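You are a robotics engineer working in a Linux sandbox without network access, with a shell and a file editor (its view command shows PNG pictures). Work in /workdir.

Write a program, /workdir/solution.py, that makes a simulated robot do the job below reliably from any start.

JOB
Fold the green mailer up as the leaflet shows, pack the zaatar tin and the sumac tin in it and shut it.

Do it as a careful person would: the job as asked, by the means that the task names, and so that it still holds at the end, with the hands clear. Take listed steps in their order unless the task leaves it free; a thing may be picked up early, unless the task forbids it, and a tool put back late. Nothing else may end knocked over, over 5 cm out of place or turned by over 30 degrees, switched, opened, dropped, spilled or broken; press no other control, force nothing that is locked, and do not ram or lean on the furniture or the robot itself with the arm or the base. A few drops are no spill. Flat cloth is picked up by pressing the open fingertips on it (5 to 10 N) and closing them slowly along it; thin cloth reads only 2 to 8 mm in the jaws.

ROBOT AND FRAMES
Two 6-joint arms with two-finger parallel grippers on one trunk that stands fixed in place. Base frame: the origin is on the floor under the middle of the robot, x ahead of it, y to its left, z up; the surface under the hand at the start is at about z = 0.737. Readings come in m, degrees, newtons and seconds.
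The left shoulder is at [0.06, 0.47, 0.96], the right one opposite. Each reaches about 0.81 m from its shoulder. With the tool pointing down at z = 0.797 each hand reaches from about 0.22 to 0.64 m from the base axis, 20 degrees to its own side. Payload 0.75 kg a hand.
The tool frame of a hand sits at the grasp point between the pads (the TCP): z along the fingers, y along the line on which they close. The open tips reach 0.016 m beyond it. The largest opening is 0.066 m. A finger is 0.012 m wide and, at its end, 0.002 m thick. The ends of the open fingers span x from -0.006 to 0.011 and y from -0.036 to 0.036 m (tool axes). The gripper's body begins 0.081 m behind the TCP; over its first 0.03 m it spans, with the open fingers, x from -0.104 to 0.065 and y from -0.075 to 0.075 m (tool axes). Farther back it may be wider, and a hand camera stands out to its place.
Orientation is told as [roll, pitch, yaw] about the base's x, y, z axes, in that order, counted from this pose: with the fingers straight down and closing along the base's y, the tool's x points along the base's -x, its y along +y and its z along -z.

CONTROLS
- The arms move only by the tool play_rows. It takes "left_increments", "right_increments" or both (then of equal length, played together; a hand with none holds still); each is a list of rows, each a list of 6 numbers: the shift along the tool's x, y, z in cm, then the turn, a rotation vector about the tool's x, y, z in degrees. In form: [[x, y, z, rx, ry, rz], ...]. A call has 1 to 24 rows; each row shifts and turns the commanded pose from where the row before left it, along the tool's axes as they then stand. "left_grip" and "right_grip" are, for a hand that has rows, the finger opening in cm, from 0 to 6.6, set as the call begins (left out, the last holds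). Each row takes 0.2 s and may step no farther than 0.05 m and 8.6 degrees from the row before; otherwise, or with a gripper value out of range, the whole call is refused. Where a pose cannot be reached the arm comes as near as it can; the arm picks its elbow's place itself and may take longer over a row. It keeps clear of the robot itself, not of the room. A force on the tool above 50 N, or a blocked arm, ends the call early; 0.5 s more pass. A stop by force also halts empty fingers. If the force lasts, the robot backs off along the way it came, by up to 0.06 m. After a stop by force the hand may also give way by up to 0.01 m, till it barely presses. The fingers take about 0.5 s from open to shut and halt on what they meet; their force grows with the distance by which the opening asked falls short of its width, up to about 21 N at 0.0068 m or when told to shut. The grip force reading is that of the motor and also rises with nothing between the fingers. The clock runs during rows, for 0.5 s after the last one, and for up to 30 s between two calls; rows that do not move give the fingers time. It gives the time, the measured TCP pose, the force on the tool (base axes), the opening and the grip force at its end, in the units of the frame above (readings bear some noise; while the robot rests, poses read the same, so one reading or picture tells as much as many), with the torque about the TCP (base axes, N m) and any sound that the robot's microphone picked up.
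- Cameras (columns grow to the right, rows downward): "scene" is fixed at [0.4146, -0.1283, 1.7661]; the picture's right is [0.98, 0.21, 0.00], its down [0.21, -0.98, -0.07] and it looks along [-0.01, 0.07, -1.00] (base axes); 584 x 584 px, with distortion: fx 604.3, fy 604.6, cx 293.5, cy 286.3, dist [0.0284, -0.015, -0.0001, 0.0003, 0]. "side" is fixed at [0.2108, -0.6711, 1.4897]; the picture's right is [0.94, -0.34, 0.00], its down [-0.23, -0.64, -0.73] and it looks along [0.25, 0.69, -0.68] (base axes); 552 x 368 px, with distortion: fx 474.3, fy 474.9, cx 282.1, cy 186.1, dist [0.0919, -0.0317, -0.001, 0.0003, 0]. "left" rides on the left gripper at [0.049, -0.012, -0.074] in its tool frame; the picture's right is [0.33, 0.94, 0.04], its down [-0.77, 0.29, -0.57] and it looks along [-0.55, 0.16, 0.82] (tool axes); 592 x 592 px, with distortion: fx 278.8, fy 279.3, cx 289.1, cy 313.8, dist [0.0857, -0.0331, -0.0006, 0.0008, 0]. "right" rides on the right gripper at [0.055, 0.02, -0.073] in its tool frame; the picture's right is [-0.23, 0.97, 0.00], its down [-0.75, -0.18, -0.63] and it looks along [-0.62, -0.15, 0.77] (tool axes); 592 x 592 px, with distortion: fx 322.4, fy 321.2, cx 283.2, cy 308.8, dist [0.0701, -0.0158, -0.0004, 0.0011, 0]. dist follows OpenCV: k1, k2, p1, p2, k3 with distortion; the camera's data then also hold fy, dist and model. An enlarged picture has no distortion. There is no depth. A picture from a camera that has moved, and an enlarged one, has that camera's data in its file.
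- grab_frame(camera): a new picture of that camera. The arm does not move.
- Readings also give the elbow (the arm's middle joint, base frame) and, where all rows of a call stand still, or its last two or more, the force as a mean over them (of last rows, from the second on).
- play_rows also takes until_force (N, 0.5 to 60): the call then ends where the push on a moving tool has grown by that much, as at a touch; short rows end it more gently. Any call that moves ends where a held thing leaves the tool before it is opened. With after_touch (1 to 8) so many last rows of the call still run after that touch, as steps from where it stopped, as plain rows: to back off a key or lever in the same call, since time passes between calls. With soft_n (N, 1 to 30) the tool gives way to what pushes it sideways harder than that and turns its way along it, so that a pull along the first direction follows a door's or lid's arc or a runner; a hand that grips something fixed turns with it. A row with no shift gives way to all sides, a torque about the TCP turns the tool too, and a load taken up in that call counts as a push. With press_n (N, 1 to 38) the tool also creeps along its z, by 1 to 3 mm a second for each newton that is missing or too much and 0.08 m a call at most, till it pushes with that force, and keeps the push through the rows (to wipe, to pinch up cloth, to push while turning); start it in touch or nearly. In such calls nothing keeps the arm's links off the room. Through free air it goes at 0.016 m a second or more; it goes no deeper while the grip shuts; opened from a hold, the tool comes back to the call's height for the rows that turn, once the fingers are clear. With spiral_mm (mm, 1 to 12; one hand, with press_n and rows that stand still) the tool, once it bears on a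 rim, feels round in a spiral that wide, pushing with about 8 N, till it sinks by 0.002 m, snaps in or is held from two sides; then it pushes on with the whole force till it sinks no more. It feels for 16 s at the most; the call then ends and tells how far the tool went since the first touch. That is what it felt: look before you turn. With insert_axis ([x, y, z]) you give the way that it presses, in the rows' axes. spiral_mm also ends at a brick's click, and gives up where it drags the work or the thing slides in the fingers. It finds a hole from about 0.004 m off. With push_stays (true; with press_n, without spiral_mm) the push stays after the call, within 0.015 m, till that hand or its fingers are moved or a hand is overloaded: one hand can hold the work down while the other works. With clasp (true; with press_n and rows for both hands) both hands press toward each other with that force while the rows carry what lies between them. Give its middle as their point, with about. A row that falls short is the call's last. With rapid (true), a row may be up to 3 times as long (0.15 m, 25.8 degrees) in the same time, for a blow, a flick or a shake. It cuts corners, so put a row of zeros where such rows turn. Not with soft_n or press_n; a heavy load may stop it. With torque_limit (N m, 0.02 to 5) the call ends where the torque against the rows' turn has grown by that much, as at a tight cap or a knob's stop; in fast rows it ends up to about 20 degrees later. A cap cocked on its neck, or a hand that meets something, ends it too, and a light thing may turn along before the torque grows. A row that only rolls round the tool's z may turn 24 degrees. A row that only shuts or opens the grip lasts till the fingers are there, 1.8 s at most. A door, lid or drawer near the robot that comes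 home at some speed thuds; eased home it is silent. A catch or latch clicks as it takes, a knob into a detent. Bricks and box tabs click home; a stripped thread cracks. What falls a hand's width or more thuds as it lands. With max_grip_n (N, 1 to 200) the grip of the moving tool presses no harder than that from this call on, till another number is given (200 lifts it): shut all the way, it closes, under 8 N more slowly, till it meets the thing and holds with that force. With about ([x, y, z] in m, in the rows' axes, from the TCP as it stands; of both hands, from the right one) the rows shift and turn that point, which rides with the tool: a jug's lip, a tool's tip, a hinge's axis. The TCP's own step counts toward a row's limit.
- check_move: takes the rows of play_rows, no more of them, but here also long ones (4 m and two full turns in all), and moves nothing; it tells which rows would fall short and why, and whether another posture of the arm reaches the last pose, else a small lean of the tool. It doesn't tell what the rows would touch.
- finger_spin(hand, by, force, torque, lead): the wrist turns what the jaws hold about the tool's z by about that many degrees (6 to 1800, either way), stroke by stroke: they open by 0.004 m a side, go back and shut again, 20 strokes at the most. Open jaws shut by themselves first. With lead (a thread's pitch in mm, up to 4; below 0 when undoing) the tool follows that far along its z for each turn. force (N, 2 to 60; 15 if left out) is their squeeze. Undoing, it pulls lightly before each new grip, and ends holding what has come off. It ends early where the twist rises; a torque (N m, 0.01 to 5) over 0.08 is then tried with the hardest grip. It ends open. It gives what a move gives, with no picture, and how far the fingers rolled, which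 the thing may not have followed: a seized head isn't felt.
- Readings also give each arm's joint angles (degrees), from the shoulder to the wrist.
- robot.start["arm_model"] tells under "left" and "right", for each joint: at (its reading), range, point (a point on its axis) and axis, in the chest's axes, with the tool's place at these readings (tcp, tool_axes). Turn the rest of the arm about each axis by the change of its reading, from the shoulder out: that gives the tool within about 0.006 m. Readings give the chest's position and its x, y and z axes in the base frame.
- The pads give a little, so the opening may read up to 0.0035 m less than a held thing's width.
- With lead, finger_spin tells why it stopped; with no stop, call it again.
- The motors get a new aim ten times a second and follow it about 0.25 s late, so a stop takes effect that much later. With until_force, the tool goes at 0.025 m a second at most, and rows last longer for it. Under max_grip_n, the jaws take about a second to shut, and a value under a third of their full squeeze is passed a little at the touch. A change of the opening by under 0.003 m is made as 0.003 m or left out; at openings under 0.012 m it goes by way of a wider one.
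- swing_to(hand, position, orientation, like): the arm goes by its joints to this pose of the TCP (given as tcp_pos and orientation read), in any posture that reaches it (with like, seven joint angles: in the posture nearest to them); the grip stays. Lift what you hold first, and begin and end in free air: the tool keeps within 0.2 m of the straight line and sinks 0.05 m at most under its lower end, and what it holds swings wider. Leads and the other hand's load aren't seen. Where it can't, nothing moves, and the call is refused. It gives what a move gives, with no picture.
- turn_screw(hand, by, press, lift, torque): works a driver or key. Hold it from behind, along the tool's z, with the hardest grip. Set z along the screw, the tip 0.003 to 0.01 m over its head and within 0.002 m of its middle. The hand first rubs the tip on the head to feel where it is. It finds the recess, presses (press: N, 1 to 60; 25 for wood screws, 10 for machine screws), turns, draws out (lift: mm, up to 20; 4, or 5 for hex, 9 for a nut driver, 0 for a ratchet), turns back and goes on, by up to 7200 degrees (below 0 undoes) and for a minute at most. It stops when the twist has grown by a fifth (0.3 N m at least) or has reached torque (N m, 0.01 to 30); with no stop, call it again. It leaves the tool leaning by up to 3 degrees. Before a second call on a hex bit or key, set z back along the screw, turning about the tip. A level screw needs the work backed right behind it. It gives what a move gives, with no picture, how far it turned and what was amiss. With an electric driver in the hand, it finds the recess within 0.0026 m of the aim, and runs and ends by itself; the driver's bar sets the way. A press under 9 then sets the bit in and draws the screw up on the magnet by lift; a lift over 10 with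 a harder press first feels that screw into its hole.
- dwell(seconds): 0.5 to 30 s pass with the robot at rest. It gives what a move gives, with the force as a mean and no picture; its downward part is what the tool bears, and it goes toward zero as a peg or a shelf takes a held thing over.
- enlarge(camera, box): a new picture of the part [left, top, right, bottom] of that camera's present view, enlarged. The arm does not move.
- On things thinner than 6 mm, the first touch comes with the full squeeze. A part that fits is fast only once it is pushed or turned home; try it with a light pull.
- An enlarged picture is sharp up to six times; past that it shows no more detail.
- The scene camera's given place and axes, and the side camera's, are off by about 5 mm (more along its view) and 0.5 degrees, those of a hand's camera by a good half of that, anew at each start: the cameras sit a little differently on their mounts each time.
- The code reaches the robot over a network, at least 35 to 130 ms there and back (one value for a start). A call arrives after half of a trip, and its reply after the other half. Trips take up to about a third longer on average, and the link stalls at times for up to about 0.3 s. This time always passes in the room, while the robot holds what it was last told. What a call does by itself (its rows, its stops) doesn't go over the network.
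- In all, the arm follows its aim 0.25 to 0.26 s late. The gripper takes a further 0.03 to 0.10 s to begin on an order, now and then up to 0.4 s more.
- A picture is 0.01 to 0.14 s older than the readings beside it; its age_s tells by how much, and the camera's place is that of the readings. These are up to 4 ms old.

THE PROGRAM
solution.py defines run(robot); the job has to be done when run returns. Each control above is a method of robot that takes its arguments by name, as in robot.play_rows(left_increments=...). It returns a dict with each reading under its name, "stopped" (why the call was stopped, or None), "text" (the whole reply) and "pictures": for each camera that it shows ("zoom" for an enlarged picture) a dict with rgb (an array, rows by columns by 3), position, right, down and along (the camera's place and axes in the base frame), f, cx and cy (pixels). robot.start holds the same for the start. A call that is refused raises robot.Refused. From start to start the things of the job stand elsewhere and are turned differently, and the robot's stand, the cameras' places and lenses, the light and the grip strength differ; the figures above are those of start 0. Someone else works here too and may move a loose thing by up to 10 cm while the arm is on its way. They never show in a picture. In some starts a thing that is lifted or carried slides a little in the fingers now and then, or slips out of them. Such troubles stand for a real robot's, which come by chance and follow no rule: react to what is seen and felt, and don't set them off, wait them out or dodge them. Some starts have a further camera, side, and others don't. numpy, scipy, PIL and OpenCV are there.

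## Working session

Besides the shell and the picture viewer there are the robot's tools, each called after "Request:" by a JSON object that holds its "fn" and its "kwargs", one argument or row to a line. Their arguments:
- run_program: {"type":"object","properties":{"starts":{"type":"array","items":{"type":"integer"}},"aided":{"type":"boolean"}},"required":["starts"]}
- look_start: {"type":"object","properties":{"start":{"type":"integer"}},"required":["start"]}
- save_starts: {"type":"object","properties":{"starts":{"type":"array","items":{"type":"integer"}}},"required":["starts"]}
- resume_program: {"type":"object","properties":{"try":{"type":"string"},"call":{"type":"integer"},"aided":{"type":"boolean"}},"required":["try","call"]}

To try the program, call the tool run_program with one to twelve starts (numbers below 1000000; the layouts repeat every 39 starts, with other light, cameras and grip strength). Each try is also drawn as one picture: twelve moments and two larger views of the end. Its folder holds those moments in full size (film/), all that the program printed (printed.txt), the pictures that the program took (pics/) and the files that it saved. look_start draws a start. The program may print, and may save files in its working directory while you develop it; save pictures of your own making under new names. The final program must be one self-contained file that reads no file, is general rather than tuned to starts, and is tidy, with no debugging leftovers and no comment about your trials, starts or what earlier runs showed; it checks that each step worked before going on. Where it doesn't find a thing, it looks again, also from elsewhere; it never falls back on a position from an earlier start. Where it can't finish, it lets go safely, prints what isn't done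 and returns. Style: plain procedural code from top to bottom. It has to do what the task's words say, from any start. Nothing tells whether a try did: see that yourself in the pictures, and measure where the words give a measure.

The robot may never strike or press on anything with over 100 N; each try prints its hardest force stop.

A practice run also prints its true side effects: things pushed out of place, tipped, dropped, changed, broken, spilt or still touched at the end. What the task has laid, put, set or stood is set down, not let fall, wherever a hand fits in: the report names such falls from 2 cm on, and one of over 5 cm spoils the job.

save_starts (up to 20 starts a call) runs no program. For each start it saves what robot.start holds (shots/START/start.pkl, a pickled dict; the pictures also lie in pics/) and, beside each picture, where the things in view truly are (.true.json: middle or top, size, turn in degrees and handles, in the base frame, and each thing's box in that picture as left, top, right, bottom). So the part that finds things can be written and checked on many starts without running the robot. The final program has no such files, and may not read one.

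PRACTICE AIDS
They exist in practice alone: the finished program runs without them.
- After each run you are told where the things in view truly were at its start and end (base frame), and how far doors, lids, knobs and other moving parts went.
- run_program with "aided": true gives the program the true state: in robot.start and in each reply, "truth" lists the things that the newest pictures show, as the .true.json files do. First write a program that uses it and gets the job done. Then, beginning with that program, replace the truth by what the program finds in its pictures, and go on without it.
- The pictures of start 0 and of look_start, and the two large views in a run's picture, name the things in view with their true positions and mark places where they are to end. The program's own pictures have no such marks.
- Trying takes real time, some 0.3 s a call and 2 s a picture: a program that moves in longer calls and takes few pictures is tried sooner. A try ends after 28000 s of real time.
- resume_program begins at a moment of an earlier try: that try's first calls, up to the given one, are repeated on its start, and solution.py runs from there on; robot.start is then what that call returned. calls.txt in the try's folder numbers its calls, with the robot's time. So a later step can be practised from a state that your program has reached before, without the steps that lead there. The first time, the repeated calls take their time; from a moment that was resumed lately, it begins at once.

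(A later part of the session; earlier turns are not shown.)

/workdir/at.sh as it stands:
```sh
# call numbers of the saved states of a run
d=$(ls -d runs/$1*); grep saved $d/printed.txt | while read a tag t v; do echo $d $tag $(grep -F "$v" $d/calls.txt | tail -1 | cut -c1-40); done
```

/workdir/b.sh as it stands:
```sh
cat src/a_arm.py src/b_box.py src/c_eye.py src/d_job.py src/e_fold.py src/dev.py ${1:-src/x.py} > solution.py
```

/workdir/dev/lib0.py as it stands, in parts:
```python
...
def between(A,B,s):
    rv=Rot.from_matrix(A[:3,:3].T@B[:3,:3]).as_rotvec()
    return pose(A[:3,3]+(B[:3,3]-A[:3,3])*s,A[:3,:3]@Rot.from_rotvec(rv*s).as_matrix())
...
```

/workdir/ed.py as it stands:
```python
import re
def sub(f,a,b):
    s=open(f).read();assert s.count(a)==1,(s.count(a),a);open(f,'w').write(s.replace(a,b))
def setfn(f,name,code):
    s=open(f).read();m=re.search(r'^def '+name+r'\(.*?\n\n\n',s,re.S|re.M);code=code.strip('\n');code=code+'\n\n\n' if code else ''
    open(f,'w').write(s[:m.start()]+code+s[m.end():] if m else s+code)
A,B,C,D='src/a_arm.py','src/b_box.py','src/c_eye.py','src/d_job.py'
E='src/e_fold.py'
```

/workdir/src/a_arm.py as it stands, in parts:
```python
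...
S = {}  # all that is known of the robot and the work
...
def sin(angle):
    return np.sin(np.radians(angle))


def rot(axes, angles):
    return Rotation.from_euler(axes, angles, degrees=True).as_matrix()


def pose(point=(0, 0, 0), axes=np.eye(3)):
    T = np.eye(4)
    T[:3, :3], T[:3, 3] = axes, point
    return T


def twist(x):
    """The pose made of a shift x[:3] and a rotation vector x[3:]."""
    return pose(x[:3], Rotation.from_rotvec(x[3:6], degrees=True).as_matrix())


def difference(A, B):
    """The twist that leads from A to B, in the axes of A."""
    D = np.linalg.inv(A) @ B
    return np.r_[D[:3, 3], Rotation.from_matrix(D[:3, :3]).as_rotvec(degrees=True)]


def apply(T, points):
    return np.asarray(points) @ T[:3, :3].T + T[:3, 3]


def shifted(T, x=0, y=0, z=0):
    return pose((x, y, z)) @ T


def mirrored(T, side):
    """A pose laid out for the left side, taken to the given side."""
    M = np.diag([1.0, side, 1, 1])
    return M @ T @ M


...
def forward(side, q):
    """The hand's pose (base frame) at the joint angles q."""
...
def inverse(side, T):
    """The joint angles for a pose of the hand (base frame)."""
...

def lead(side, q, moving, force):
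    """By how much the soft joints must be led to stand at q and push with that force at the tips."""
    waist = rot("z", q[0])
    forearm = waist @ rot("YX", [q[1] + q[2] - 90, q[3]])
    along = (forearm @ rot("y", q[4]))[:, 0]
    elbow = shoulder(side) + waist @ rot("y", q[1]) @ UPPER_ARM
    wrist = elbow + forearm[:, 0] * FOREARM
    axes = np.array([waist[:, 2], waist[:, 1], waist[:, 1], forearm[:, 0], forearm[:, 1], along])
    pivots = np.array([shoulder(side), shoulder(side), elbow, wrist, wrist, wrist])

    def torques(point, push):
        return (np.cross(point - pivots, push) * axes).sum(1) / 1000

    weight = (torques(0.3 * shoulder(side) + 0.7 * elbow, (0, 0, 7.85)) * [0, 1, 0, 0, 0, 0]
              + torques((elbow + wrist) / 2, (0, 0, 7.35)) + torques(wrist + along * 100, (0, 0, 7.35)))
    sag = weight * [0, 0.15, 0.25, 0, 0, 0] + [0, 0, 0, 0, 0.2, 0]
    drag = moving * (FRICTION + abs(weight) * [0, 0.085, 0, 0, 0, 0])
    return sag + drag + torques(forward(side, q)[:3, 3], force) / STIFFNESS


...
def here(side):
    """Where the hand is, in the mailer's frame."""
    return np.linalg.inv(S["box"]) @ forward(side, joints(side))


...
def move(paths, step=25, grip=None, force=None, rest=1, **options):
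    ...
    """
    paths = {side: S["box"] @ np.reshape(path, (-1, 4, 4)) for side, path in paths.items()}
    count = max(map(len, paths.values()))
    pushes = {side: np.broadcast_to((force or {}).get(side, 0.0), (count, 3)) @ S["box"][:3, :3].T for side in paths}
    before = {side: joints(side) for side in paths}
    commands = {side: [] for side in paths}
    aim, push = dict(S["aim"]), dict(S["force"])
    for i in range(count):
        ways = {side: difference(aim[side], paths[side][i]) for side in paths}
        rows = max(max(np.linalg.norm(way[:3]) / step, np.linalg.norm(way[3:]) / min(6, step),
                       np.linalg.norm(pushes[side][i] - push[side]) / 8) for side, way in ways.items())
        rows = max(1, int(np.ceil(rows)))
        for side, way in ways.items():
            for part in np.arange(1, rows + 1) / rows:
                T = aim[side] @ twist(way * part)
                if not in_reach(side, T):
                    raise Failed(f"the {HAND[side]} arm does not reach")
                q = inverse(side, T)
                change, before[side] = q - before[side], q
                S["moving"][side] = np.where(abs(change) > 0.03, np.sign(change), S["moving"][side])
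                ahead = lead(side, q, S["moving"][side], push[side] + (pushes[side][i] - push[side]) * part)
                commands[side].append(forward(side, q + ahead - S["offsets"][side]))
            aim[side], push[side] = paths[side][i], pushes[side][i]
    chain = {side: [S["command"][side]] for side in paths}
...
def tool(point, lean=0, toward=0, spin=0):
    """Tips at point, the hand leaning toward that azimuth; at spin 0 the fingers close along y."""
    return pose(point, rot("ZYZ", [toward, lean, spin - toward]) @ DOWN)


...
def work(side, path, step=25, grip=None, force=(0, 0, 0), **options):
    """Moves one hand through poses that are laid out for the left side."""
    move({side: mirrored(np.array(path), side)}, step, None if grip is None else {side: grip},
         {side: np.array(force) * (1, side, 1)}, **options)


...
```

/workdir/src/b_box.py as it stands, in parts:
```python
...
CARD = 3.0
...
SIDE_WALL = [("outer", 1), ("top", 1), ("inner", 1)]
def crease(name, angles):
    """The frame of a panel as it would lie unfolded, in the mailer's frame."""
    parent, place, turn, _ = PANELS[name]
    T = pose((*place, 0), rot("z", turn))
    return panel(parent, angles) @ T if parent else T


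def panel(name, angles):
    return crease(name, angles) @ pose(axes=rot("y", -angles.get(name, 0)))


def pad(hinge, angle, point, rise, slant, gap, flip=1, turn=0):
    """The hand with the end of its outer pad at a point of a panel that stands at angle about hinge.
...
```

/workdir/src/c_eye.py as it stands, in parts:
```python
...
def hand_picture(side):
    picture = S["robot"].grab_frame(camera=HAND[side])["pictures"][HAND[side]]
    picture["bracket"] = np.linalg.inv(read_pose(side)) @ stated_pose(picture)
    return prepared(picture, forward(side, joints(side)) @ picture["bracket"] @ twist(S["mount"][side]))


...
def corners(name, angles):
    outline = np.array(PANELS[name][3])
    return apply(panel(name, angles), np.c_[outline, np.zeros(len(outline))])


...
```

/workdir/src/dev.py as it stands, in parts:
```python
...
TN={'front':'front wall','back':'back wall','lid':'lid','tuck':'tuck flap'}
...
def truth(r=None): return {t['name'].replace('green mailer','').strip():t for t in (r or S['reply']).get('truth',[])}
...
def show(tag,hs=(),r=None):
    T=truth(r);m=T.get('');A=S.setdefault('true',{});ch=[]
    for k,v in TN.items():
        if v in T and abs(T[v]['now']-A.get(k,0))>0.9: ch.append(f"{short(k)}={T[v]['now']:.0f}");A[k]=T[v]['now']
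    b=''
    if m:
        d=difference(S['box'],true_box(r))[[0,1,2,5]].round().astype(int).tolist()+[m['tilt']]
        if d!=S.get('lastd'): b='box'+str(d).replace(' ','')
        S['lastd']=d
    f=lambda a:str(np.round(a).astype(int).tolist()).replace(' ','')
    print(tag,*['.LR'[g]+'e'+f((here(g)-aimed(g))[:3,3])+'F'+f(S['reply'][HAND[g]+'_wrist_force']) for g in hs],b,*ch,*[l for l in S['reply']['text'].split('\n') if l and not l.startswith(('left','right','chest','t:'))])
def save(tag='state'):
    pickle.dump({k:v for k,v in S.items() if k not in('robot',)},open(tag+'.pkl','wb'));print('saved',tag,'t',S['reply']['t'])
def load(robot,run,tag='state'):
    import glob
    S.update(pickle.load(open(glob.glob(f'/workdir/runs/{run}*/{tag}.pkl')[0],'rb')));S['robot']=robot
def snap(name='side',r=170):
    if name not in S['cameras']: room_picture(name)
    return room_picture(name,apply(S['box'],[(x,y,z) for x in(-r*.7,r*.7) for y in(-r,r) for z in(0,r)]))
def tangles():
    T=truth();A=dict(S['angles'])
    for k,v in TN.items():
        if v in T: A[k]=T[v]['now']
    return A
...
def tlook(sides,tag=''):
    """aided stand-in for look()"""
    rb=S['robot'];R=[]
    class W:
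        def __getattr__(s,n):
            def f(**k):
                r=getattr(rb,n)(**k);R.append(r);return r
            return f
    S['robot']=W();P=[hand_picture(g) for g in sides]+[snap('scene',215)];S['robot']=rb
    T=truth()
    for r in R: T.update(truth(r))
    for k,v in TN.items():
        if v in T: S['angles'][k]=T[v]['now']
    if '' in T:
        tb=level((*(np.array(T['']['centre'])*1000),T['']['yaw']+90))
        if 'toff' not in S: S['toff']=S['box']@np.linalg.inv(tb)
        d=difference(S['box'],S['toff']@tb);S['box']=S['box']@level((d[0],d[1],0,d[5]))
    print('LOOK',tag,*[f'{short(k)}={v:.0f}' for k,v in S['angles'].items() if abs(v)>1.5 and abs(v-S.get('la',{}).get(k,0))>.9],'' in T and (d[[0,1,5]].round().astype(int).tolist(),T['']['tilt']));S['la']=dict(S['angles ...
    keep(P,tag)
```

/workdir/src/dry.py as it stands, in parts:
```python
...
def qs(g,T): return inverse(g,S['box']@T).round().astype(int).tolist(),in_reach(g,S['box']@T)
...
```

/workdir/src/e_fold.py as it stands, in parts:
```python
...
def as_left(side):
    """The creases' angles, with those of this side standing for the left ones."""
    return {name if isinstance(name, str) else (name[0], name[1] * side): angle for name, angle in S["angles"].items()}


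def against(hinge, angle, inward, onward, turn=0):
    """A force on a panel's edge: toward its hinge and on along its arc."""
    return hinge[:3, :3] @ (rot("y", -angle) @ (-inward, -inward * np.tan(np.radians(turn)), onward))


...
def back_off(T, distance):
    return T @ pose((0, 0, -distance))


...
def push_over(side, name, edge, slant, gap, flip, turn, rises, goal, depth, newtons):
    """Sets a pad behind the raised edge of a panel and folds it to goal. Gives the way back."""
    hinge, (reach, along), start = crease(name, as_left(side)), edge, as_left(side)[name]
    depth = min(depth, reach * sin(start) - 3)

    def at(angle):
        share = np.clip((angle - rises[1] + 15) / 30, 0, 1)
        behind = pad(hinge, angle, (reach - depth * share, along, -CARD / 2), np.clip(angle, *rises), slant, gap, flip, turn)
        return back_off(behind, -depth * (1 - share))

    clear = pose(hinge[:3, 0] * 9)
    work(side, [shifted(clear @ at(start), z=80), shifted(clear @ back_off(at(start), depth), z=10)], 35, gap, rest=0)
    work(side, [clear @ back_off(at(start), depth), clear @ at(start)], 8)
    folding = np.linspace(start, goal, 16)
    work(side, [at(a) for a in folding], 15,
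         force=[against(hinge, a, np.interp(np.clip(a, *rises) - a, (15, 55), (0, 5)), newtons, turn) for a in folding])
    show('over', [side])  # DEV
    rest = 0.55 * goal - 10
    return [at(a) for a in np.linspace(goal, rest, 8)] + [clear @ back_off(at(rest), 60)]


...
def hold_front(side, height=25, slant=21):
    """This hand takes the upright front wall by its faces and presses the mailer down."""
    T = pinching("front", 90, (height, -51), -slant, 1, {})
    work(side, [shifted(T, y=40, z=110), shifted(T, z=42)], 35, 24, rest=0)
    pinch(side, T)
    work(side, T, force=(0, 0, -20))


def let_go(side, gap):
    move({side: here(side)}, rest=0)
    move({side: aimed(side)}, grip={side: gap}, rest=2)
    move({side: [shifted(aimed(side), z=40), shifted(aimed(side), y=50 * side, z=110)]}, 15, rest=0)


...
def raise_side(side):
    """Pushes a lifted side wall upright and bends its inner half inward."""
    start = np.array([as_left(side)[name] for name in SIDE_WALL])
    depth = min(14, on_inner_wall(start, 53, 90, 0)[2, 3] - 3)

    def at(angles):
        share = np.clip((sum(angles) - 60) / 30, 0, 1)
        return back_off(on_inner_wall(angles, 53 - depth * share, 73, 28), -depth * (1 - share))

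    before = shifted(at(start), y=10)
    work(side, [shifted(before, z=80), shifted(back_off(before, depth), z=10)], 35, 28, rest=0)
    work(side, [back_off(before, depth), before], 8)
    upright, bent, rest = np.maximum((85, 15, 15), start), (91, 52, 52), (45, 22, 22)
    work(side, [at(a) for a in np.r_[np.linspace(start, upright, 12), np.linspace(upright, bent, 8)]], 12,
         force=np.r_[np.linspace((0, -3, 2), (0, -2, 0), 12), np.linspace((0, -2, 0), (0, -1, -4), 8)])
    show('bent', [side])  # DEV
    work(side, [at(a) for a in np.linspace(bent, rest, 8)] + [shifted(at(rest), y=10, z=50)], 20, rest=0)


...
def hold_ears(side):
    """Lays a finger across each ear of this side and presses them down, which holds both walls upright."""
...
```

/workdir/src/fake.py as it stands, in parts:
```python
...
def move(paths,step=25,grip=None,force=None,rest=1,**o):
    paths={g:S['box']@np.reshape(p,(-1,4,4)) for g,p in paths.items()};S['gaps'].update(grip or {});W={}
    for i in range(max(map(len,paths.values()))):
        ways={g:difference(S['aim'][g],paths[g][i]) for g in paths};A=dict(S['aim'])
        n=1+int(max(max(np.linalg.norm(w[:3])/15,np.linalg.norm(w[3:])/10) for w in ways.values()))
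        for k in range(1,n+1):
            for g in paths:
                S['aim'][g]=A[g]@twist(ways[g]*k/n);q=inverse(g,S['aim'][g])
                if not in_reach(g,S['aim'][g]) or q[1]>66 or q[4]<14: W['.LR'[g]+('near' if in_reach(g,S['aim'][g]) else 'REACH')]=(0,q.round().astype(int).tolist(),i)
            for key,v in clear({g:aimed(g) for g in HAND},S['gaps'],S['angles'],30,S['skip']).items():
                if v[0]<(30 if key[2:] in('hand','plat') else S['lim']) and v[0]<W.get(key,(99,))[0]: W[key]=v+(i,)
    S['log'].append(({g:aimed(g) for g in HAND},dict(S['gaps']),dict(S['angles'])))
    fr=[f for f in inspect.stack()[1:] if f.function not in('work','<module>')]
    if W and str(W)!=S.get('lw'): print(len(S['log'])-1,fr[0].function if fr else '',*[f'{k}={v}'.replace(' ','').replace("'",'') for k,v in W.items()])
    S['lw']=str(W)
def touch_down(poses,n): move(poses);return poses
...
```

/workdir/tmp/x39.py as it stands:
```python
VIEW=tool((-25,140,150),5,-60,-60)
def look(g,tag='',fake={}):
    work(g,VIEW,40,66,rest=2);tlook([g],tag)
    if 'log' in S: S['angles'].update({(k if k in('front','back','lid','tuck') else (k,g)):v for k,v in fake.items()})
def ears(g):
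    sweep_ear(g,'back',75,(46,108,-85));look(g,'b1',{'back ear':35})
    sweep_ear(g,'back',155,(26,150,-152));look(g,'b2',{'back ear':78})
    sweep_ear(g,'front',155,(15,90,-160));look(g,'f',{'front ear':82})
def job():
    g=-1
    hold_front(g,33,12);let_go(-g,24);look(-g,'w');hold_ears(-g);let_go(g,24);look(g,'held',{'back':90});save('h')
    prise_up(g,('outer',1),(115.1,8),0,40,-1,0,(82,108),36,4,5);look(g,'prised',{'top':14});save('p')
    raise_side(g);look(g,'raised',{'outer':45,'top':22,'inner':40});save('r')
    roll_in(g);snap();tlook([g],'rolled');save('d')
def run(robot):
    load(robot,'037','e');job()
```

```bash
cd /workdir && python - <<'E'
exec(open('src/fake.py').read())
load(None,'039','h');g=-1
h=crease(('outer',1),{})
A=mirrored(tool((0,215,90),8,90,0),g);print(qs(g,A))
for r in (86,80,70):
    B=mirrored(pad(h,0,(124,8,0),r,0,40,-1,0),g);print(qs(g,B),B[:3,0])
for k in np.linspace(0,1,6): print(qs(g,A@twist(difference(A,B)*k)))
print(S['box'],S['box'][:3,:3]@S['box'][:3,:3].T-np.eye(3))
E
```

```text
([35, 18, 109, 9, 48, 32], np.True_)
([40, 31, 109, 5, 38, -141], np.True_) [1. 0. 0.]
([38, 29, 112, 14, 32, -151], np.True_) [1. 0. 0.]
([33, 28, 118, 37, 27, -177], np.False_) [1. 0. 0.]
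([35, 18, 109, 9, 48, 32], np.True_)
([34, 21, 108, 13, 48, 64], np.True_)
([33, 24, 109, 18, 46, 94], np.True_)
([32, 25, 112, 25, 42, 123], np.True_)
([32, 27, 115, 32, 35, 152], np.True_)
([33, 28, 118, 37, 27, -177], np.False_)
[[  1.    0.    0.  384.1]
 [ -0.    1.    0.    0.4]
 [  0.    0.    1.  740.1]
 [  0.    0.    0.    1. ]] [[ 0. -0.  0.]
 [-0. -0.  0.]
 [ 0.  0. -0.]]
```

```bash
cd /workdir && python - <<'E'
from ed import *
sub(A,'''        ways = {side: difference(aim[side], paths[side][i]) for side in paths}
        rows = max(max(np.linalg.norm(way[:3]) / step, np.linalg.norm(way[3:]) / min(6, step),
                       np.linalg.norm(pushes[side][i] - push[side]) / 8) for side, way in ways.items())
        rows = max(1, int(np.ceil(rows)))
        for side, way in ways.items():
            for part in np.arange(1, rows + 1) / rows:
                T = aim[side] @ twist(way * part)
''','''        ways = {side: difference(aim[side], paths[side][i]) for side in paths}
        rows = max(max(np.linalg.norm(way[:3]) / step, np.linalg.norm(way[3:]) / min(6, step),
                       np.linalg.norm(pushes[side][i] - push[side]) / 8) for side, way in ways.items())
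        rows = max(1, int(np.ceil(rows)))
        for side in paths:
            for part in np.arange(1, rows + 1) / rows:
                T = between(side, aim[side], paths[side][i], part)
''')
sub(A,'''def lead(side, q''','''def between(side, A, B, part):
    """A pose on the straight way from A to B (base frame), on which the wrist never winds past its ends."""
    q = (1 - part) * inverse(side, A) + part * inverse(side, B)
    return pose((1 - part) * A[:3, 3] + part * B[:3, 3], forward(side, q)[:3, :3])


def lead(side, q''')
sub('src/x.py',"(86,80,70)","(86,80,75)")
sub('src/x.py',"tool((0,215,90),8,90,0)","tool((0,215,90),8,90,-170)")
sub('src/fake.py',"A[g]@twist(ways[g]*k/n)","between(g,A[g],paths[g][i],k/n)")
E
sh b.sh
```

```text
(no output)
```

Request:
{"fn": "resume_program", "kwargs": {
  "try": "039_start27",
  "call": 377,
  "aided": true
}}

```text
start 27: the program ran to its end; ended at 613 s after 220 calls; force stops 0; side effects: parcel left front ear is still touched; parcel left dust is still touched; parcel left back ear is still touched; picture: runs/041_start27/film.png
truly, at the start (base frame, m): green mailer middle [0.327, -0.068, 0.741], turned -85.0 degrees; zaatar tin middle [0.282, 0.284, 0.764], turned -113.0 degrees; green mailer inside top [0.331, -0.067, 0.742], turned -85.0 degrees; sumac tin middle [0.355, 0.295, 0.764], turned 153.0 degrees; green mailer front wall middle [0.241, -0.075, 0.741], turned to 0.0 degrees (shut 90.0, open 0.0); narrow beech board middle [0.328, 0.286, 0.744], turned 80.0 degrees; green mailer left outer wall middle [0.317, 0.053, 0.741], turned to -0.0 degrees (shut 90.0, open 0.0); green mailer left front ear middle [0.233, 0.041, 0.741], turned to -0.0 degrees (shut 90.0, open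 0.0); green mailer back wall middle [0.414, -0.061, 0.741], turned to -0.0 degrees (shut 90.0, open 0.0); green mailer left wall top middle [0.315, 0.084, 0.741], turned to 0.0 degrees (shut 90.0, open 0.0); green mailer right front ear middle [0.252, -0.19, 0.741], turned to -0.0 degrees (shut 90.0, open 0.0); green mailer right outer wall middle [0.337, -0.188, 0.741], turned to -0.0 degrees (shut 90.0, open 0.0); green mailer left back ear middle [0.403, 0.055, 0.741], turned to 0.0 degrees (shut 90.0, open 0.0); green mailer left inner wall middle [0.312, 0.114, 0.741], turned to 0.0 degrees (shut 90.0, open 0.0); green mailer right wall top middle [0.34, -0.219, 0.741], turned to 0.0 degrees (shut 90.0, open 0.0); green mailer right back ear middle [0.422, -0.176, 0.741], turned to 0.0 degrees (shut 90.0, open 0.0)
truly, at the end (base frame, m): green mailer middle [0.381, 0.009, 0.741], turned -91.0 degrees; zaatar tin middle [0.282, 0.287, 0.764], turned -111.0 degrees; green mailer inside top [0.385, 0.009, 0.742], turned -91.0 degrees; sumac tin middle [0.354, 0.3, 0.764], turned 155.0 degrees; green mailer right inner wall middle [0.379, -0.173, 0.743], turned to 1.3 degrees (shut 90.0, open 0.0); green mailer left back ear middle [0.415, 0.09, 0.766], turned to 108.8 degrees (shut 90.0, open 0.0); green mailer left front ear middle [0.349, 0.096, 0.767], turned to 97.7 degrees (shut 90.0, open 0.0); green mailer right wall top middle [0.379, -0.143, 0.741], turned to 1.2 degrees (shut 90.0, open 0.0); green mailer left outer wall middle [0.382, 0.13, 0.741], turned to 0.0 degrees (shut 90.0, open 0.0); green mailer left lid wing middle [0.435, 0.11, 0.854], turned to 0.1 degrees (shut 90.0, open 0.0); green mailer right outer wall middle [0.379, -0.112, 0.741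], turned to 0.5 degrees (shut 90.0, open 0.0); green mailer back wall middle [0.439, 0.008, 0.768], turned to 91.7 degrees (shut 90.0, open 0.0); green mailer front wall middle [0.322, 0.01, 0.768], turned to 90.9 degrees (shut 90.0, open 0.0); green mailer left wall top middle [0.383, 0.161, 0.741], turned to -0.1 degrees (shut 90.0, open 0.0); green mailer lid middle [0.434, 0.008, 0.853], turned to 2.9 degrees (shut 90.0, open 0.0); green mailer right front ear middle [0.347, -0.084, 0.767], turned to 82.0 degrees (shut 90.0, open 0.0)
truly, parts that move: green mailer front wall turns from 90 (shut) to 0 (open) degrees: 0 at the start, 0 to 90.9 on the way, 90.9 at the end; green mailer left outer wall turns from 90 (shut) to 0 (open) degrees: -0 at the start, -0 to 0.2 on the way, 0 at the end; green mailer left front ear turns from 90 (shut) to 0 (open) degrees: -0 at the start, -0 to 97.7 on the way, 97.7 at the end; green mailer back wall turns from 90 (shut) to 0 (open) degrees: -0 at the start, -0 to 91.7 on the way, 91.7 at the end; green mailer left wall top turns from 90 (shut) to 0 (open) degrees: 0 at the start, -0.2 to 0 on the way, -0.1 at the end; green mailer right front ear turns from 90 (shut) to 0 (open) degrees: -0 at the start, -0 to 82.1 on the way, 82 at the end; green mailer right outer wall turns from 90 (shut) to 0 (open) degrees: -0 at the start, -0 to 3.8 on the way, 0.5 at the end; green mailer left back ear turns from 90 (shut) to 0 (open) degrees: 0 at the start, 0 to 108.8 on the way, 108.8 at the end
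a 86 6 h-1.1 x9 -1/0.2 -> z16 of 15, x-1
b 86 6 h-1.1 x11 -1/0.2 -> z17 of 16, x-1
c 86 6 h-1.1 x9 -1/0.0 -> z14 of 13, x-1
d 86 6 h-1.1 x8 -1/0.4 -> z16 of 16, x-2
a 80 6 h-1.0 x9 7/0.2 7/0.5 -2/0.6 -> z17 of 15, x-1
b 80 6 h-0.7 x8 -2/0.2 -> z19 of 15, x-2
c 80 6 h-1.1 x9 7/0.4 7/0.5 6/0.6 -6/1.1 -> z17 of 13, x-4
d 80 6 h-1.1 x10 8/0.1 8/0.2 8/0.2 -5/1.7 -> z14 of 15, x-4
a 75 6 h-0.6 x6 5/0.1 -6/0.6 -> z15 of 15, x-4
b 75 6 h-0.8 x9 6/0.7 5/0.7 5/0.9 -6/0.9 -> z17 of 15, x-5
c 75 6 h-0.6 x8 -6/0.8 -> z16 of 13, x-5
d 75 6 h-0.8 x10 8/0.3 -6/1.5 -> z16 of 13, x-5
```

```bash
cd /workdir && cat > src/x.py <<'E'
def trial(side,k,push,onward,top,n,creep=0):
    hinge=crease(('outer',1),{});reach=53.1
    def at(t, out):
        a=(min(t,3),t,.8*t)
        p=apply(panel(('inner',1),dict(zip(SIDE_WALL,a))),(reach+out-creep*t/top,8,height))
        return pad(pose(p,rot('z',90)),0,(0,0,0),86+k*sum(a),0,40,-1)
    def err():
        return (mirrored(here(side), side) - at(0, 0))[:3, 3] @ hinge[:3, :3]
    height = - CARD / 2
    work(side, [shifted(at(0, 9), z=40), shifted(at(0, 9), z=9)], 35, 40)
    height += np.clip(touch_down({side: mirrored(at(0, 9), side)}, 4)[side][2, 3] - at(0, 9)[2, 3], -3, 3)
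    o=[]
    for inward, down in ((5,2),(7,1),(9,1)):
        work(side, at(0, 0), 3, force=against(hinge, 0, inward, -down))
        e=err();o.append(f'{e[0]:.0f}')
        if e[0] < 3.5: break
    reach += np.clip(e[0], -6, 3)
    rising=np.linspace(0,top,n+1)[1:]
    work(side, [at(a, 0) for a in rising], 10, force=[against(hinge, 1.8*a+min(a,3), push, onward*min(1,a/12)) for a in rising], rest=0)
    A=tangles();e=(mirrored(here(side),side)-at(top,0))[:3,3]
    o+=['|',*[round(A.get((m,side),0)) for m,_ in SIDE_WALL],e.round()]
    sink=np.linspace(top,top*.4,5)[1:]
    work(side, [at(a, 0) for a in sink], 8, force=[against(hinge, 1.8*a, 2, 0) for a in sink], rest=0)
    work(side, [at(sink[-1], 12), shifted(at(sink[-1], 12), z=25)], 15, rest=0)
    A=tangles();z=corners(('inner',side),A)[:,2].max()
    print(k,push,onward,top,n,creep,':',*o,'rest z',round(z))
    if z>3:
        T=pose((0,190,1.5),at(0,0)[:3,:3])
        work(side,[shifted(T,y=20,z=50),shifted(T,z=40),shifted(T,z=3),T],12,0,force=(0,0,-6))
        work(side,shifted(T,z=30),rest=0);print('  flat z',round(corners(('inner',side),tangles())[:,2].max()))
def run(robot):
    load(robot,'039','h');g=-1
    work(g,tool((0,215,90),8,90,-170),35,40);hand_picture(g)
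    for a in ((.2,6,3,30,12),(.4,6,3,30,12),(.2,8,3,30,12),(0,8,3,30,12),(.2,8,3,36,8),(.2,6,1.5,36,12,3),(-.1,8,3,36,12)):
        trial(g,*a)
E
sh b.sh
```

```text
(no output)
```

Request:
{"fn": "resume_program", "kwargs": {
  "try": "039_start27",
  "call": 377,
  "aided": true
}}

```text
start 27: the program ran to its end; ended at 575 s after 143 calls; force stops 0; side effects: parcel left front ear is still touched; parcel left back ear is still touched; picture: runs/042_start27/film.png
truly, at the start (base frame, m): green mailer middle [0.327, -0.068, 0.741], turned -85.0 degrees; zaatar tin middle [0.282, 0.284, 0.764], turned -113.0 degrees; green mailer inside top [0.331, -0.067, 0.742], turned -85.0 degrees; sumac tin middle [0.355, 0.295, 0.764], turned 153.0 degrees; green mailer front wall middle [0.241, -0.075, 0.741], turned to 0.0 degrees (shut 90.0, open 0.0); narrow beech board middle [0.328, 0.286, 0.744], turned 80.0 degrees; green mailer left outer wall middle [0.317, 0.053, 0.741], turned to -0.0 degrees (shut 90.0, open 0.0); green mailer left front ear middle [0.233, 0.041, 0.741], turned to -0.0 degrees (shut 90.0, open 0.0); green mailer back wall middle [0.414, -0.061, 0.741], turned to -0.0 degrees (shut 90.0, open 0.0); green mailer left wall top middle [0.315, 0.084, 0.741], turned to 0.0 degrees (shut 90.0, open 0.0); green mailer right front ear middle [0.252, -0.19, 0.741], turned to -0.0 degrees (shut 90.0, open 0.0); green mailer right outer wall middle [0.337, -0.188, 0.741], turned to -0.0 degrees (shut 90.0, open 0.0); green mailer left back ear middle [0.403, 0.055, 0.741], turned to 0.0 degrees (shut 90.0, open 0.0); green mailer left inner wall middle [0.312, 0.114, 0.741], turned to 0.0 degrees (shut 90.0, open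 0.0); green mailer right wall top middle [0.34, -0.219, 0.741], turned to 0.0 degrees (shut 90.0, open 0.0); green mailer right back ear middle [0.422, -0.176, 0.741], turned to 0.0 degrees (shut 90.0, open 0.0)
truly, at the end (base frame, m): green mailer middle [0.381, 0.004, 0.741], turned -91.0 degrees; zaatar tin middle [0.282, 0.285, 0.764], turned -112.0 degrees; green mailer inside top [0.385, 0.004, 0.742], turned -91.0 degrees; sumac tin middle [0.355, 0.297, 0.764], turned 154.0 degrees; green mailer right inner wall middle [0.378, -0.177, 0.748], turned to 10.5 degrees (shut 90.0, open 0.0); green mailer left back ear middle [0.416, 0.089, 0.767], turned to 100.4 degrees (shut 90.0, open 0.0); green mailer left front ear middle [0.35, 0.095, 0.767], turned to 90.7 degrees (shut 90.0, open 0.0); green mailer right wall top middle [0.378, -0.147, 0.741], turned to 4.7 degrees (shut 90.0, open 0.0); green mailer left outer wall middle [0.384, 0.125, 0.741], turned to 0.2 degrees (shut 90.0, open 0.0); green mailer left lid wing middle [0.438, 0.105, 0.855], turned to 0.0 degrees (shut 90.0, open 0.0); green mailer right outer wall middle [0.379, -0.117, 0.741], turned to -0.0 degrees (shut 90.0, open 0.0); green mailer left wall top middle [0.384, 0.156, 0.741], turned to -0.2 degrees (shut 90.0, open 0.0); green mailer back wall middle [0.44, 0.003, 0.768], turned to 90.7 degrees (shut 90.0, open 0.0); green mailer front wall middle [0.323, 0.006, 0.768], turned to 90.3 degrees (shut 90.0, open 0.0); green mailer right back ear middle [0.413, -0.093, 0.767], turned to 74.0 degrees (shut 90.0, open 0.0); green mailer right front ear middle [0.346, -0.088, 0.767], turned to 82.1 degrees (shut 90.0, open 0.0)
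truly, parts that move: green mailer front wall turns from 90 (shut) to 0 (open) degrees: 0 at the start, 0 to 90.3 on the way, 90.3 at the end; green mailer left outer wall turns from 90 (shut) to 0 (open) degrees: -0 at the start, -0 to 0.2 on the way, 0.2 at the end; green mailer left front ear turns from 90 (shut) to 0 (open) degrees: -0 at the start, -0 to 90.7 on the way, 90.7 at the end; green mailer back wall turns from 90 (shut) to 0 (open) degrees: -0 at the start, -0 to 90.7 on the way, 90.7 at the end; green mailer left wall top turns from 90 (shut) to 0 (open) degrees: 0 at the start, -0.2 to 0 on the way, -0.2 at the end; green mailer right front ear turns from 90 (shut) to 0 (open) degrees: -0 at the start, -0 to 82.1 on the way, 82.1 at the end; green mailer right outer wall turns from 90 (shut) to 0 (open) degrees: -0 at the start, -0.3 to 5.1 on the way, -0 at the end; green mailer left back ear turns from 90 (shut) to 0 (open) degrees: 0 at the start, 0 to 100.4 on the way, 100.4 at the end
0.2 6 3 30 12 0 : -1 | 0 23 39 [-1. -3. -1.] rest z 23
  flat z 13
0.4 6 3 30 12 0 : -1 | 0 22 40 [-1. -4. -1.] rest z 24
  flat z 13
0.2 8 3 30 12 0 : -1 | 1 22 44 [-2. -8.  0.] rest z 26
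  flat z 14
0 8 3 30 12 0 : -1 | 2 22 42 [-2. -7.  1.] rest z 24
  flat z 14
0.2 8 3 36 8 0 : -1 | 2 22 53 [-5. -7. -1.] rest z 29
  flat z 15
0.2 6 1.5 36 12 3 : -1 | 0 21 49 [ 0. -0. -1.] rest z 26
  flat z 15
-0.1 8 3 36 12 0 : -1 | 5 20 46 [-4. -4. -1.] rest z 25
  flat z 14
```

```bash
cd /workdir && python - <<'E'
from ed import *
setfn(E,'prise_up','''
def prise_up(side, name, edge, bow, slant, gap, flip, turn, rises, push, onward):
    """Lifts a panel that lies flat: a pad pushes on its edge and takes it up by friction.

    edge is the place on the edge, from the panel's crease; bow holds the angles that the creases are bent to.
    """
    angles = as_left(side)
    hinge, (reach, along) = crease(name, angles), edge

    def at(part, out):
        point = apply(panel(name, {**angles, **{n: a * part for n, a in bow.items()}}), (reach + out, along, height))
        return pad(pose(point, hinge[:3, :3]), 0, (0, 0, 0), np.interp(part, (0, 1), rises), slant, gap, flip, turn)

    def follow(parts, inward, onward):
        work(side, [at(part, 0) for part in parts], 10, rest=0,
             force=[against(hinge, part * sum(bow.values()), inward, onward * min(1, 3 * part), turn) for part in parts])

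    height = 6 * abs(sin(slant)) - CARD / 2
    work(side, [shifted(at(0, 9), z=80), shifted(at(0, 9), z=9)], 35, gap)
    height += np.clip(touch_down({side: mirrored(at(0, 9), side)}, 4)[side][2, 3] - at(0, 9)[2, 3], -3, 3)
    for inward, down in ((5, 2), (7, 1), (9, 1), (11, 0)):
        work(side, at(0, 0), 3, force=against(hinge, 0, inward, -down, turn))
        short = (mirrored(here(side), side) - at(0, 0))[:3, 3] @ hinge[:3, 0]
        if short < 3.5:
            break
    show(('in', inward, round(short), round(height)))  # DEV
    reach += np.clip(short, -4, 3)
    follow(np.linspace(0, 1, 15)[1:], push, onward)
    show('top', [side])  # DEV
    follow(np.linspace(1, 0.45, 5)[1:], 2, 0)
    work(side, [at(0.45, 12), shifted(at(0.45, 12), z=70)], 15, rest=0)
''')
s=open('tmp/x39.py').read()
s=s.replace("""    hold_front(g,33,12);let_go(-g,24);look(-g,'w');hold_ears(-g);let_go(g,24);look(g,'held',{'back':90});save('h')
""","").replace("'037','e'","'039','h'").replace("prise_up(g,('outer',1),(115.1,8),0,40,-1,0,(82,108),36,4,5)","prise_up(g,('inner',1),(53.1,8),{('top',1):24,('inner',1):34},0,40,-1,0,(86,98),6,3)")
open('src/x.py','w').write(s)
E
sh b.sh
```

```text
(no output)
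```

Request:
{"fn": "resume_program", "kwargs": {
  "try": "039_start27",
  "call": 377,
  "aided": true
}}

```text
start 27: the program ran to its end; ended at 527 s after 62 calls; force stops 0; side effects: parcel left front ear is still touched; parcel left back ear is still touched; picture: runs/043_start27/film.png
truly, at the start (base frame, m): green mailer middle [0.327, -0.068, 0.741], turned -85.0 degrees; zaatar tin middle [0.282, 0.284, 0.764], turned -113.0 degrees; green mailer inside top [0.331, -0.067, 0.742], turned -85.0 degrees; sumac tin middle [0.355, 0.295, 0.764], turned 153.0 degrees; green mailer front wall middle [0.241, -0.075, 0.741], turned to 0.0 degrees (shut 90.0, open 0.0); narrow beech board middle [0.328, 0.286, 0.744], turned 80.0 degrees; green mailer left outer wall middle [0.317, 0.053, 0.741], turned to -0.0 degrees (shut 90.0, open 0.0); green mailer left front ear middle [0.233, 0.041, 0.741], turned to -0.0 degrees (shut 90.0, open 0.0); green mailer back wall middle [0.414, -0.061, 0.741], turned to -0.0 degrees (shut 90.0, open 0.0); green mailer left wall top middle [0.315, 0.084, 0.741], turned to 0.0 degrees (shut 90.0, open 0.0); green mailer right front ear middle [0.252, -0.19, 0.741], turned to -0.0 degrees (shut 90.0, open 0.0); green mailer right outer wall middle [0.337, -0.188, 0.741], turned to -0.0 degrees (shut 90.0, open 0.0); green mailer left back ear middle [0.403, 0.055, 0.741], turned to 0.0 degrees (shut 90.0, open 0.0); green mailer left inner wall middle [0.312, 0.114, 0.741], turned to 0.0 degrees (shut 90.0, open 0.0); green mailer right wall top middle [0.34, -0.219, 0.741], turned to 0.0 degrees (shut 90.0, open 0.0); green mailer right back ear middle [0.422, -0.176, 0.741], turned to 0.0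 degrees (shut 90.0, open 0.0)
truly, at the end (base frame, m): green mailer middle [0.384, 0.007, 0.741], turned -90.0 degrees; zaatar tin middle [0.282, 0.286, 0.764], turned -111.0 degrees; green mailer inside top [0.388, 0.007, 0.742], turned -90.0 degrees; sumac tin middle [0.355, 0.299, 0.764], turned 155.0 degrees; green mailer left back ear middle [0.417, 0.09, 0.767], turned to 104.8 degrees (shut 90.0, open 0.0); green mailer left front ear middle [0.351, 0.095, 0.767], turned to 93.4 degrees (shut 90.0, open 0.0); green mailer left outer wall middle [0.383, 0.128, 0.741], turned to 0.5 degrees (shut 90.0, open 0.0); green mailer left lid wing middle [0.438, 0.109, 0.855], turned to 0.0 degrees (shut 90.0, open 0.0); green mailer right lid wing middle [0.438, -0.095, 0.855], turned to 1.4 degrees (shut 90.0, open 0.0); green mailer left wall top middle [0.383, 0.159, 0.741], turned to -0.2 degrees (shut 90.0, open 0.0); green mailer back wall middle [0.442, 0.007, 0.768], turned to 90.6 degrees (shut 90.0, open 0.0); green mailer front wall middle [0.325, 0.007, 0.768], turned to 90.2 degrees (shut 90.0, open 0.0); green mailer lid middle [0.439, 0.007, 0.853], turned to 2.9 degrees (shut 90.0, open 0.0); green mailer right front ear middle [0.351, -0.086, 0.767], turned to 82.1 degrees (shut 90.0, open 0.0); green mailer left inner wall middle [0.383, 0.189, 0.741], turned to 0.1 degrees (shut 90.0, open 0.0); green mailer right inner wall middle [0.384, -0.172, 0.755], turned to 17.0 degrees (shut 90.0, open 0.0)
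truly, parts that move: green mailer front wall turns from 90 (shut) to 0 (open) degrees: 0 at the start, 0 to 90.4 on the way, 90.2 at the end; green mailer left outer wall turns from 90 (shut) to 0 (open) degrees: -0 at the start, -0 to 0.5 on the way, 0.5 at the end; green mailer left front ear turns from 90 (shut) to 0 (open) degrees: -0 at the start, -0 to 93.4 on the way, 93.4 at the end; green mailer back wall turns from 90 (shut) to 0 (open) degrees: -0 at the start, -0 to 90.6 on the way, 90.6 at the end; green mailer left wall top turns from 90 (shut) to 0 (open) degrees: 0 at the start, -0.2 to 0 on the way, -0.2 at the end; green mailer right front ear turns from 90 (shut) to 0 (open) degrees: -0 at the start, -0 to 86.6 on the way, 82.1 at the end; green mailer right outer wall turns from 90 (shut) to 0 (open) degrees: -0 at the start, -0 to 0.9 on the way, -0 at the end; green mailer left back ear turns from 90 (shut) to 0 (open) degrees: 0 at the start, 0 to 104.8 on the way, 104.8 at the end
('in', 5, -1, -1)  front=90
top Re[0,-1,-1]F[-4,-12,5]  topR=19 innerR=36
LOOK prised ([0, 0, 0], 0)
saved p t 476.8
bent Re[-4,-2,-5]F[-1,-3,2] 
LOOK raised ([0, 0, 0], 0)
saved r t 501.9
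level Re[-3,1,-4]F[-4,-7,2] box[0,7,1,2,0] fearL=93 bearL=105 topR=11
down Re[-4,-1,-6]F[0,1,3]  innerR=17
(34, 34) Re[-3,-2,-6]F[1,1,2] 
(26, 26) Re[-4,-2,-6]F[6,7,-4] 
(18, 18) Re[-3,-2,-5]F[5,8,-4] 
('shut', 2.0) Re[-3,0,-5]F[7,11,0]  fearR=86
LOOK rolled fearL=93 bearL=105 innerR=17 ([1, 3, 1], 0)
saved d t 526.9
```

```bash
cd /workdir && python - <<'E'
from ed import *
sub('src/dev.py',"S['robot']=robot\n","S['robot']=Spy(robot)\n")
sub('src/dev.py',"def save(",'''TR={}
class Spy:
    def __init__(s,rb): s.rb=rb;s.start=rb and rb.start;s.Refused=rb and rb.Refused
    def __getattr__(s,n):
        def f(**k):
            r=getattr(s.rb,n)(**k);TR.update(truth(r) if 'truth' in r else {});return r
        return f
def save(''')
s=open('src/dev.py').read();i=s.index("    rb=S['robot'];R=[]");j=s.index("    for k,v in TN.items():\n        if v in T: S['angles']")
s=s[:i]+"    P=[hand_picture(g) for g in sides]+[snap('scene',215)];T=TR\n"+s[j:]
s=s.replace("T=truth(r);m=T.get('');A=","T=TR;m=truth(r).get('');A=").replace("T=truth();A=dict","T=TR;A=dict")
open('src/dev.py','w').write(s)
E
sh b.sh
```

```text
(no output)
```

Request:
{"fn": "resume_program", "kwargs": {
  "try": "039_start27",
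  "call": 377,
  "aided": true
}}

```text
start 27: the program ran to its end; ended at 526 s after 62 calls; force stops 0; side effects: parcel left front ear is still touched; parcel left dust is still touched; parcel left back ear is still touched; picture: runs/044_start27/film.png
truly, at the start (base frame, m): green mailer middle [0.327, -0.068, 0.741], turned -85.0 degrees; zaatar tin middle [0.282, 0.284, 0.764], turned -113.0 degrees; green mailer inside top [0.331, -0.067, 0.742], turned -85.0 degrees; sumac tin middle [0.355, 0.295, 0.764], turned 153.0 degrees; green mailer front wall middle [0.241, -0.075, 0.741], turned to 0.0 degrees (shut 90.0, open 0.0); narrow beech board middle [0.328, 0.286, 0.744], turned 80.0 degrees; green mailer left outer wall middle [0.317, 0.053, 0.741], turned to -0.0 degrees (shut 90.0, open 0.0); green mailer left front ear middle [0.233, 0.041, 0.741], turned to -0.0 degrees (shut 90.0, open 0.0); green mailer back wall middle [0.414, -0.061, 0.741], turned to -0.0 degrees (shut 90.0, open 0.0); green mailer left wall top middle [0.315, 0.084, 0.741], turned to 0.0 degrees (shut 90.0, open 0.0); green mailer right front ear middle [0.252, -0.19, 0.741], turned to -0.0 degrees (shut 90.0, open 0.0); green mailer right outer wall middle [0.337, -0.188, 0.741], turned to -0.0 degrees (shut 90.0, open 0.0); green mailer left back ear middle [0.403, 0.055, 0.741], turned to 0.0 degrees (shut 90.0, open 0.0); green mailer left inner wall middle [0.312, 0.114, 0.741], turned to 0.0 degrees (shut 90.0, open 0.0); green mailer right wall top middle [0.34, -0.219, 0.741], turned to 0.0 degrees (shut 90.0, open 0.0); green mailer right back ear middle [0.422, -0.176, 0.741], turned to 0.0 degrees (shut 90.0, open 0.0)
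truly, at the end (base frame, m): green mailer middle [0.383, 0.008, 0.741], turned -90.0 degrees; zaatar tin middle [0.282, 0.287, 0.764], turned -111.0 degrees; green mailer inside top [0.387, 0.008, 0.742], turned -90.0 degrees; sumac tin middle [0.355, 0.3, 0.764], turned 155.0 degrees; green mailer left back ear middle [0.416, 0.091, 0.767], turned to 107.7 degrees (shut 90.0, open 0.0); green mailer left front ear middle [0.35, 0.096, 0.767], turned to 95.9 degrees (shut 90.0, open 0.0); green mailer left outer wall middle [0.382, 0.129, 0.741], turned to 0.8 degrees (shut 90.0, open 0.0); green mailer left lid wing middle [0.437, 0.111, 0.855], turned to -0.1 degrees (shut 90.0, open 0.0); green mailer right lid wing middle [0.437, -0.093, 0.854], turned to 1.4 degrees (shut 90.0, open 0.0); green mailer back wall middle [0.441, 0.009, 0.768], turned to 90.9 degrees (shut 90.0, open 0.0); green mailer left wall top middle [0.382, 0.16, 0.741], turned to -0.2 degrees (shut 90.0, open 0.0); green mailer front wall middle [0.324, 0.008, 0.768], turned to 90.4 degrees (shut 90.0, open 0.0); green mailer lid middle [0.437, 0.009, 0.853], turned to 2.8 degrees (shut 90.0, open 0.0); green mailer right front ear middle [0.35, -0.085, 0.767], turned to 82.1 degrees (shut 90.0, open 0.0); green mailer right inner wall middle [0.383, -0.169, 0.757], turned to 14.0 degrees (shut 90.0, open 0.0); green mailer left inner wall middle [0.382, 0.191, 0.742], turned to 0.1 degrees (shut 90.0, open 0.0)
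truly, parts that move: green mailer front wall turns from 90 (shut) to 0 (open) degrees: 0 at the start, 0 to 90.5 on the way, 90.4 at the end; green mailer left outer wall turns from 90 (shut) to 0 (open) degrees: -0 at the start, -0 to 2.5 on the way, 0.8 at the end; green mailer left front ear turns from 90 (shut) to 0 (open) degrees: -0 at the start, -0 to 95.9 on the way, 95.9 at the end; green mailer back wall turns from 90 (shut) to 0 (open) degrees: -0 at the start, -0 to 90.9 on the way, 90.9 at the end; green mailer left wall top turns from 90 (shut) to 0 (open) degrees: 0 at the start, -0.2 to 0 on the way, -0.2 at the end; green mailer right front ear turns from 90 (shut) to 0 (open) degrees: -0 at the start, -0 to 86.5 on the way, 82.1 at the end; green mailer right outer wall turns from 90 (shut) to 0 (open) degrees: -0 at the start, -2 to 0.3 on the way, -0 at the end; green mailer left back ear turns from 90 (shut) to 0 (open) degrees: 0 at the start, 0 to 107.7 on the way, 107.7 at the end
('in', 5, -1, -1)  front=90
top Re[0,-1,-1]F[-4,-12,5]  topR=19 innerR=36
LOOK prised topR=6 innerR=15 ([0, 0, 0], 0)
saved p t 476.8
bent Re[-2,-2,-6]F[1,2,3] box[-2,4,3,1,2] outerL=2 fearL=91 bearL=101 outerR=-2 topR=4 innerR=12
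LOOK raised outerL=2 fearL=91 bearL=101 outerR=-2 topR=4 innerR=12 ([-1, 0, 0], 1)
saved r t 500.1
level Re[-3,2,-4]F[-4,-6,0] box[0,9,1,2,0] outerL=1 fearL=96 bearL=108 outerR=0 topR=18 innerR=14
down Re[-5,-2,-7]F[-1,-1,2] 
(34, 34) Re[-4,-2,-5]F[1,2,3] 
(26, 26) Re[-3,-2,-6]F[5,8,-4] 
(18, 18) Re[-3,-2,-6]F[5,9,-4] 
('shut', 2.0) Re[-3,1,-5]F[7,11,0] box[0,8,1,2,0] fearR=86
LOOK rolled fearL=96 bearL=108 topR=18 innerR=14 ([1, 4, 1], 0)
saved d t 525.1
```

```bash
cd /workdir && sh at.sh 044 && python - <<'E'
from ed import *
sub(E,'''    work(side, [back_off(before, depth), before], 8)
''','''    work(side, [back_off(before, depth), before], 8)
    work(side, at(start), 4, force=(0, -4, 0))
    show('touch', [side])  # DEV
''')
sub(E,"np.linspace(start, upright, 12), np.linspace(upright, bent, 8)]], 12,","np.linspace(start, upright, 12), np.linspace(upright, bent, 8)]], 8,")
sub(E,"np.linspace((0, -3, 2), (0, -2, 0), 12)","np.linspace((0, -4, 2), (0, -2, 0), 12)")
sub(E,'''    work(side, [clear @ back_off(at(start), depth), clear @ at(start)], 8)
''','''    work(side, [clear @ back_off(at(start), depth), clear @ at(start)], 8)
    work(side, at(start), 4, force=-hinge[:3, 0] * min(newtons, 4), rest=0)
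''')
s=open('src/x.py').read();i=s.index("    prise_up(g");j=s.index("    raise_side(g)")
open('src/x.py','w').write((s[:i]+s[j:]).replace("'039','h'","'044','p'"))
E
sh b.sh
```

```text
runs/044_start27 p 397 476.8 s play_rows
runs/044_start27 r 411 500.1 s play_rows
runs/044_start27 d 435 525.1 s play_rows
```

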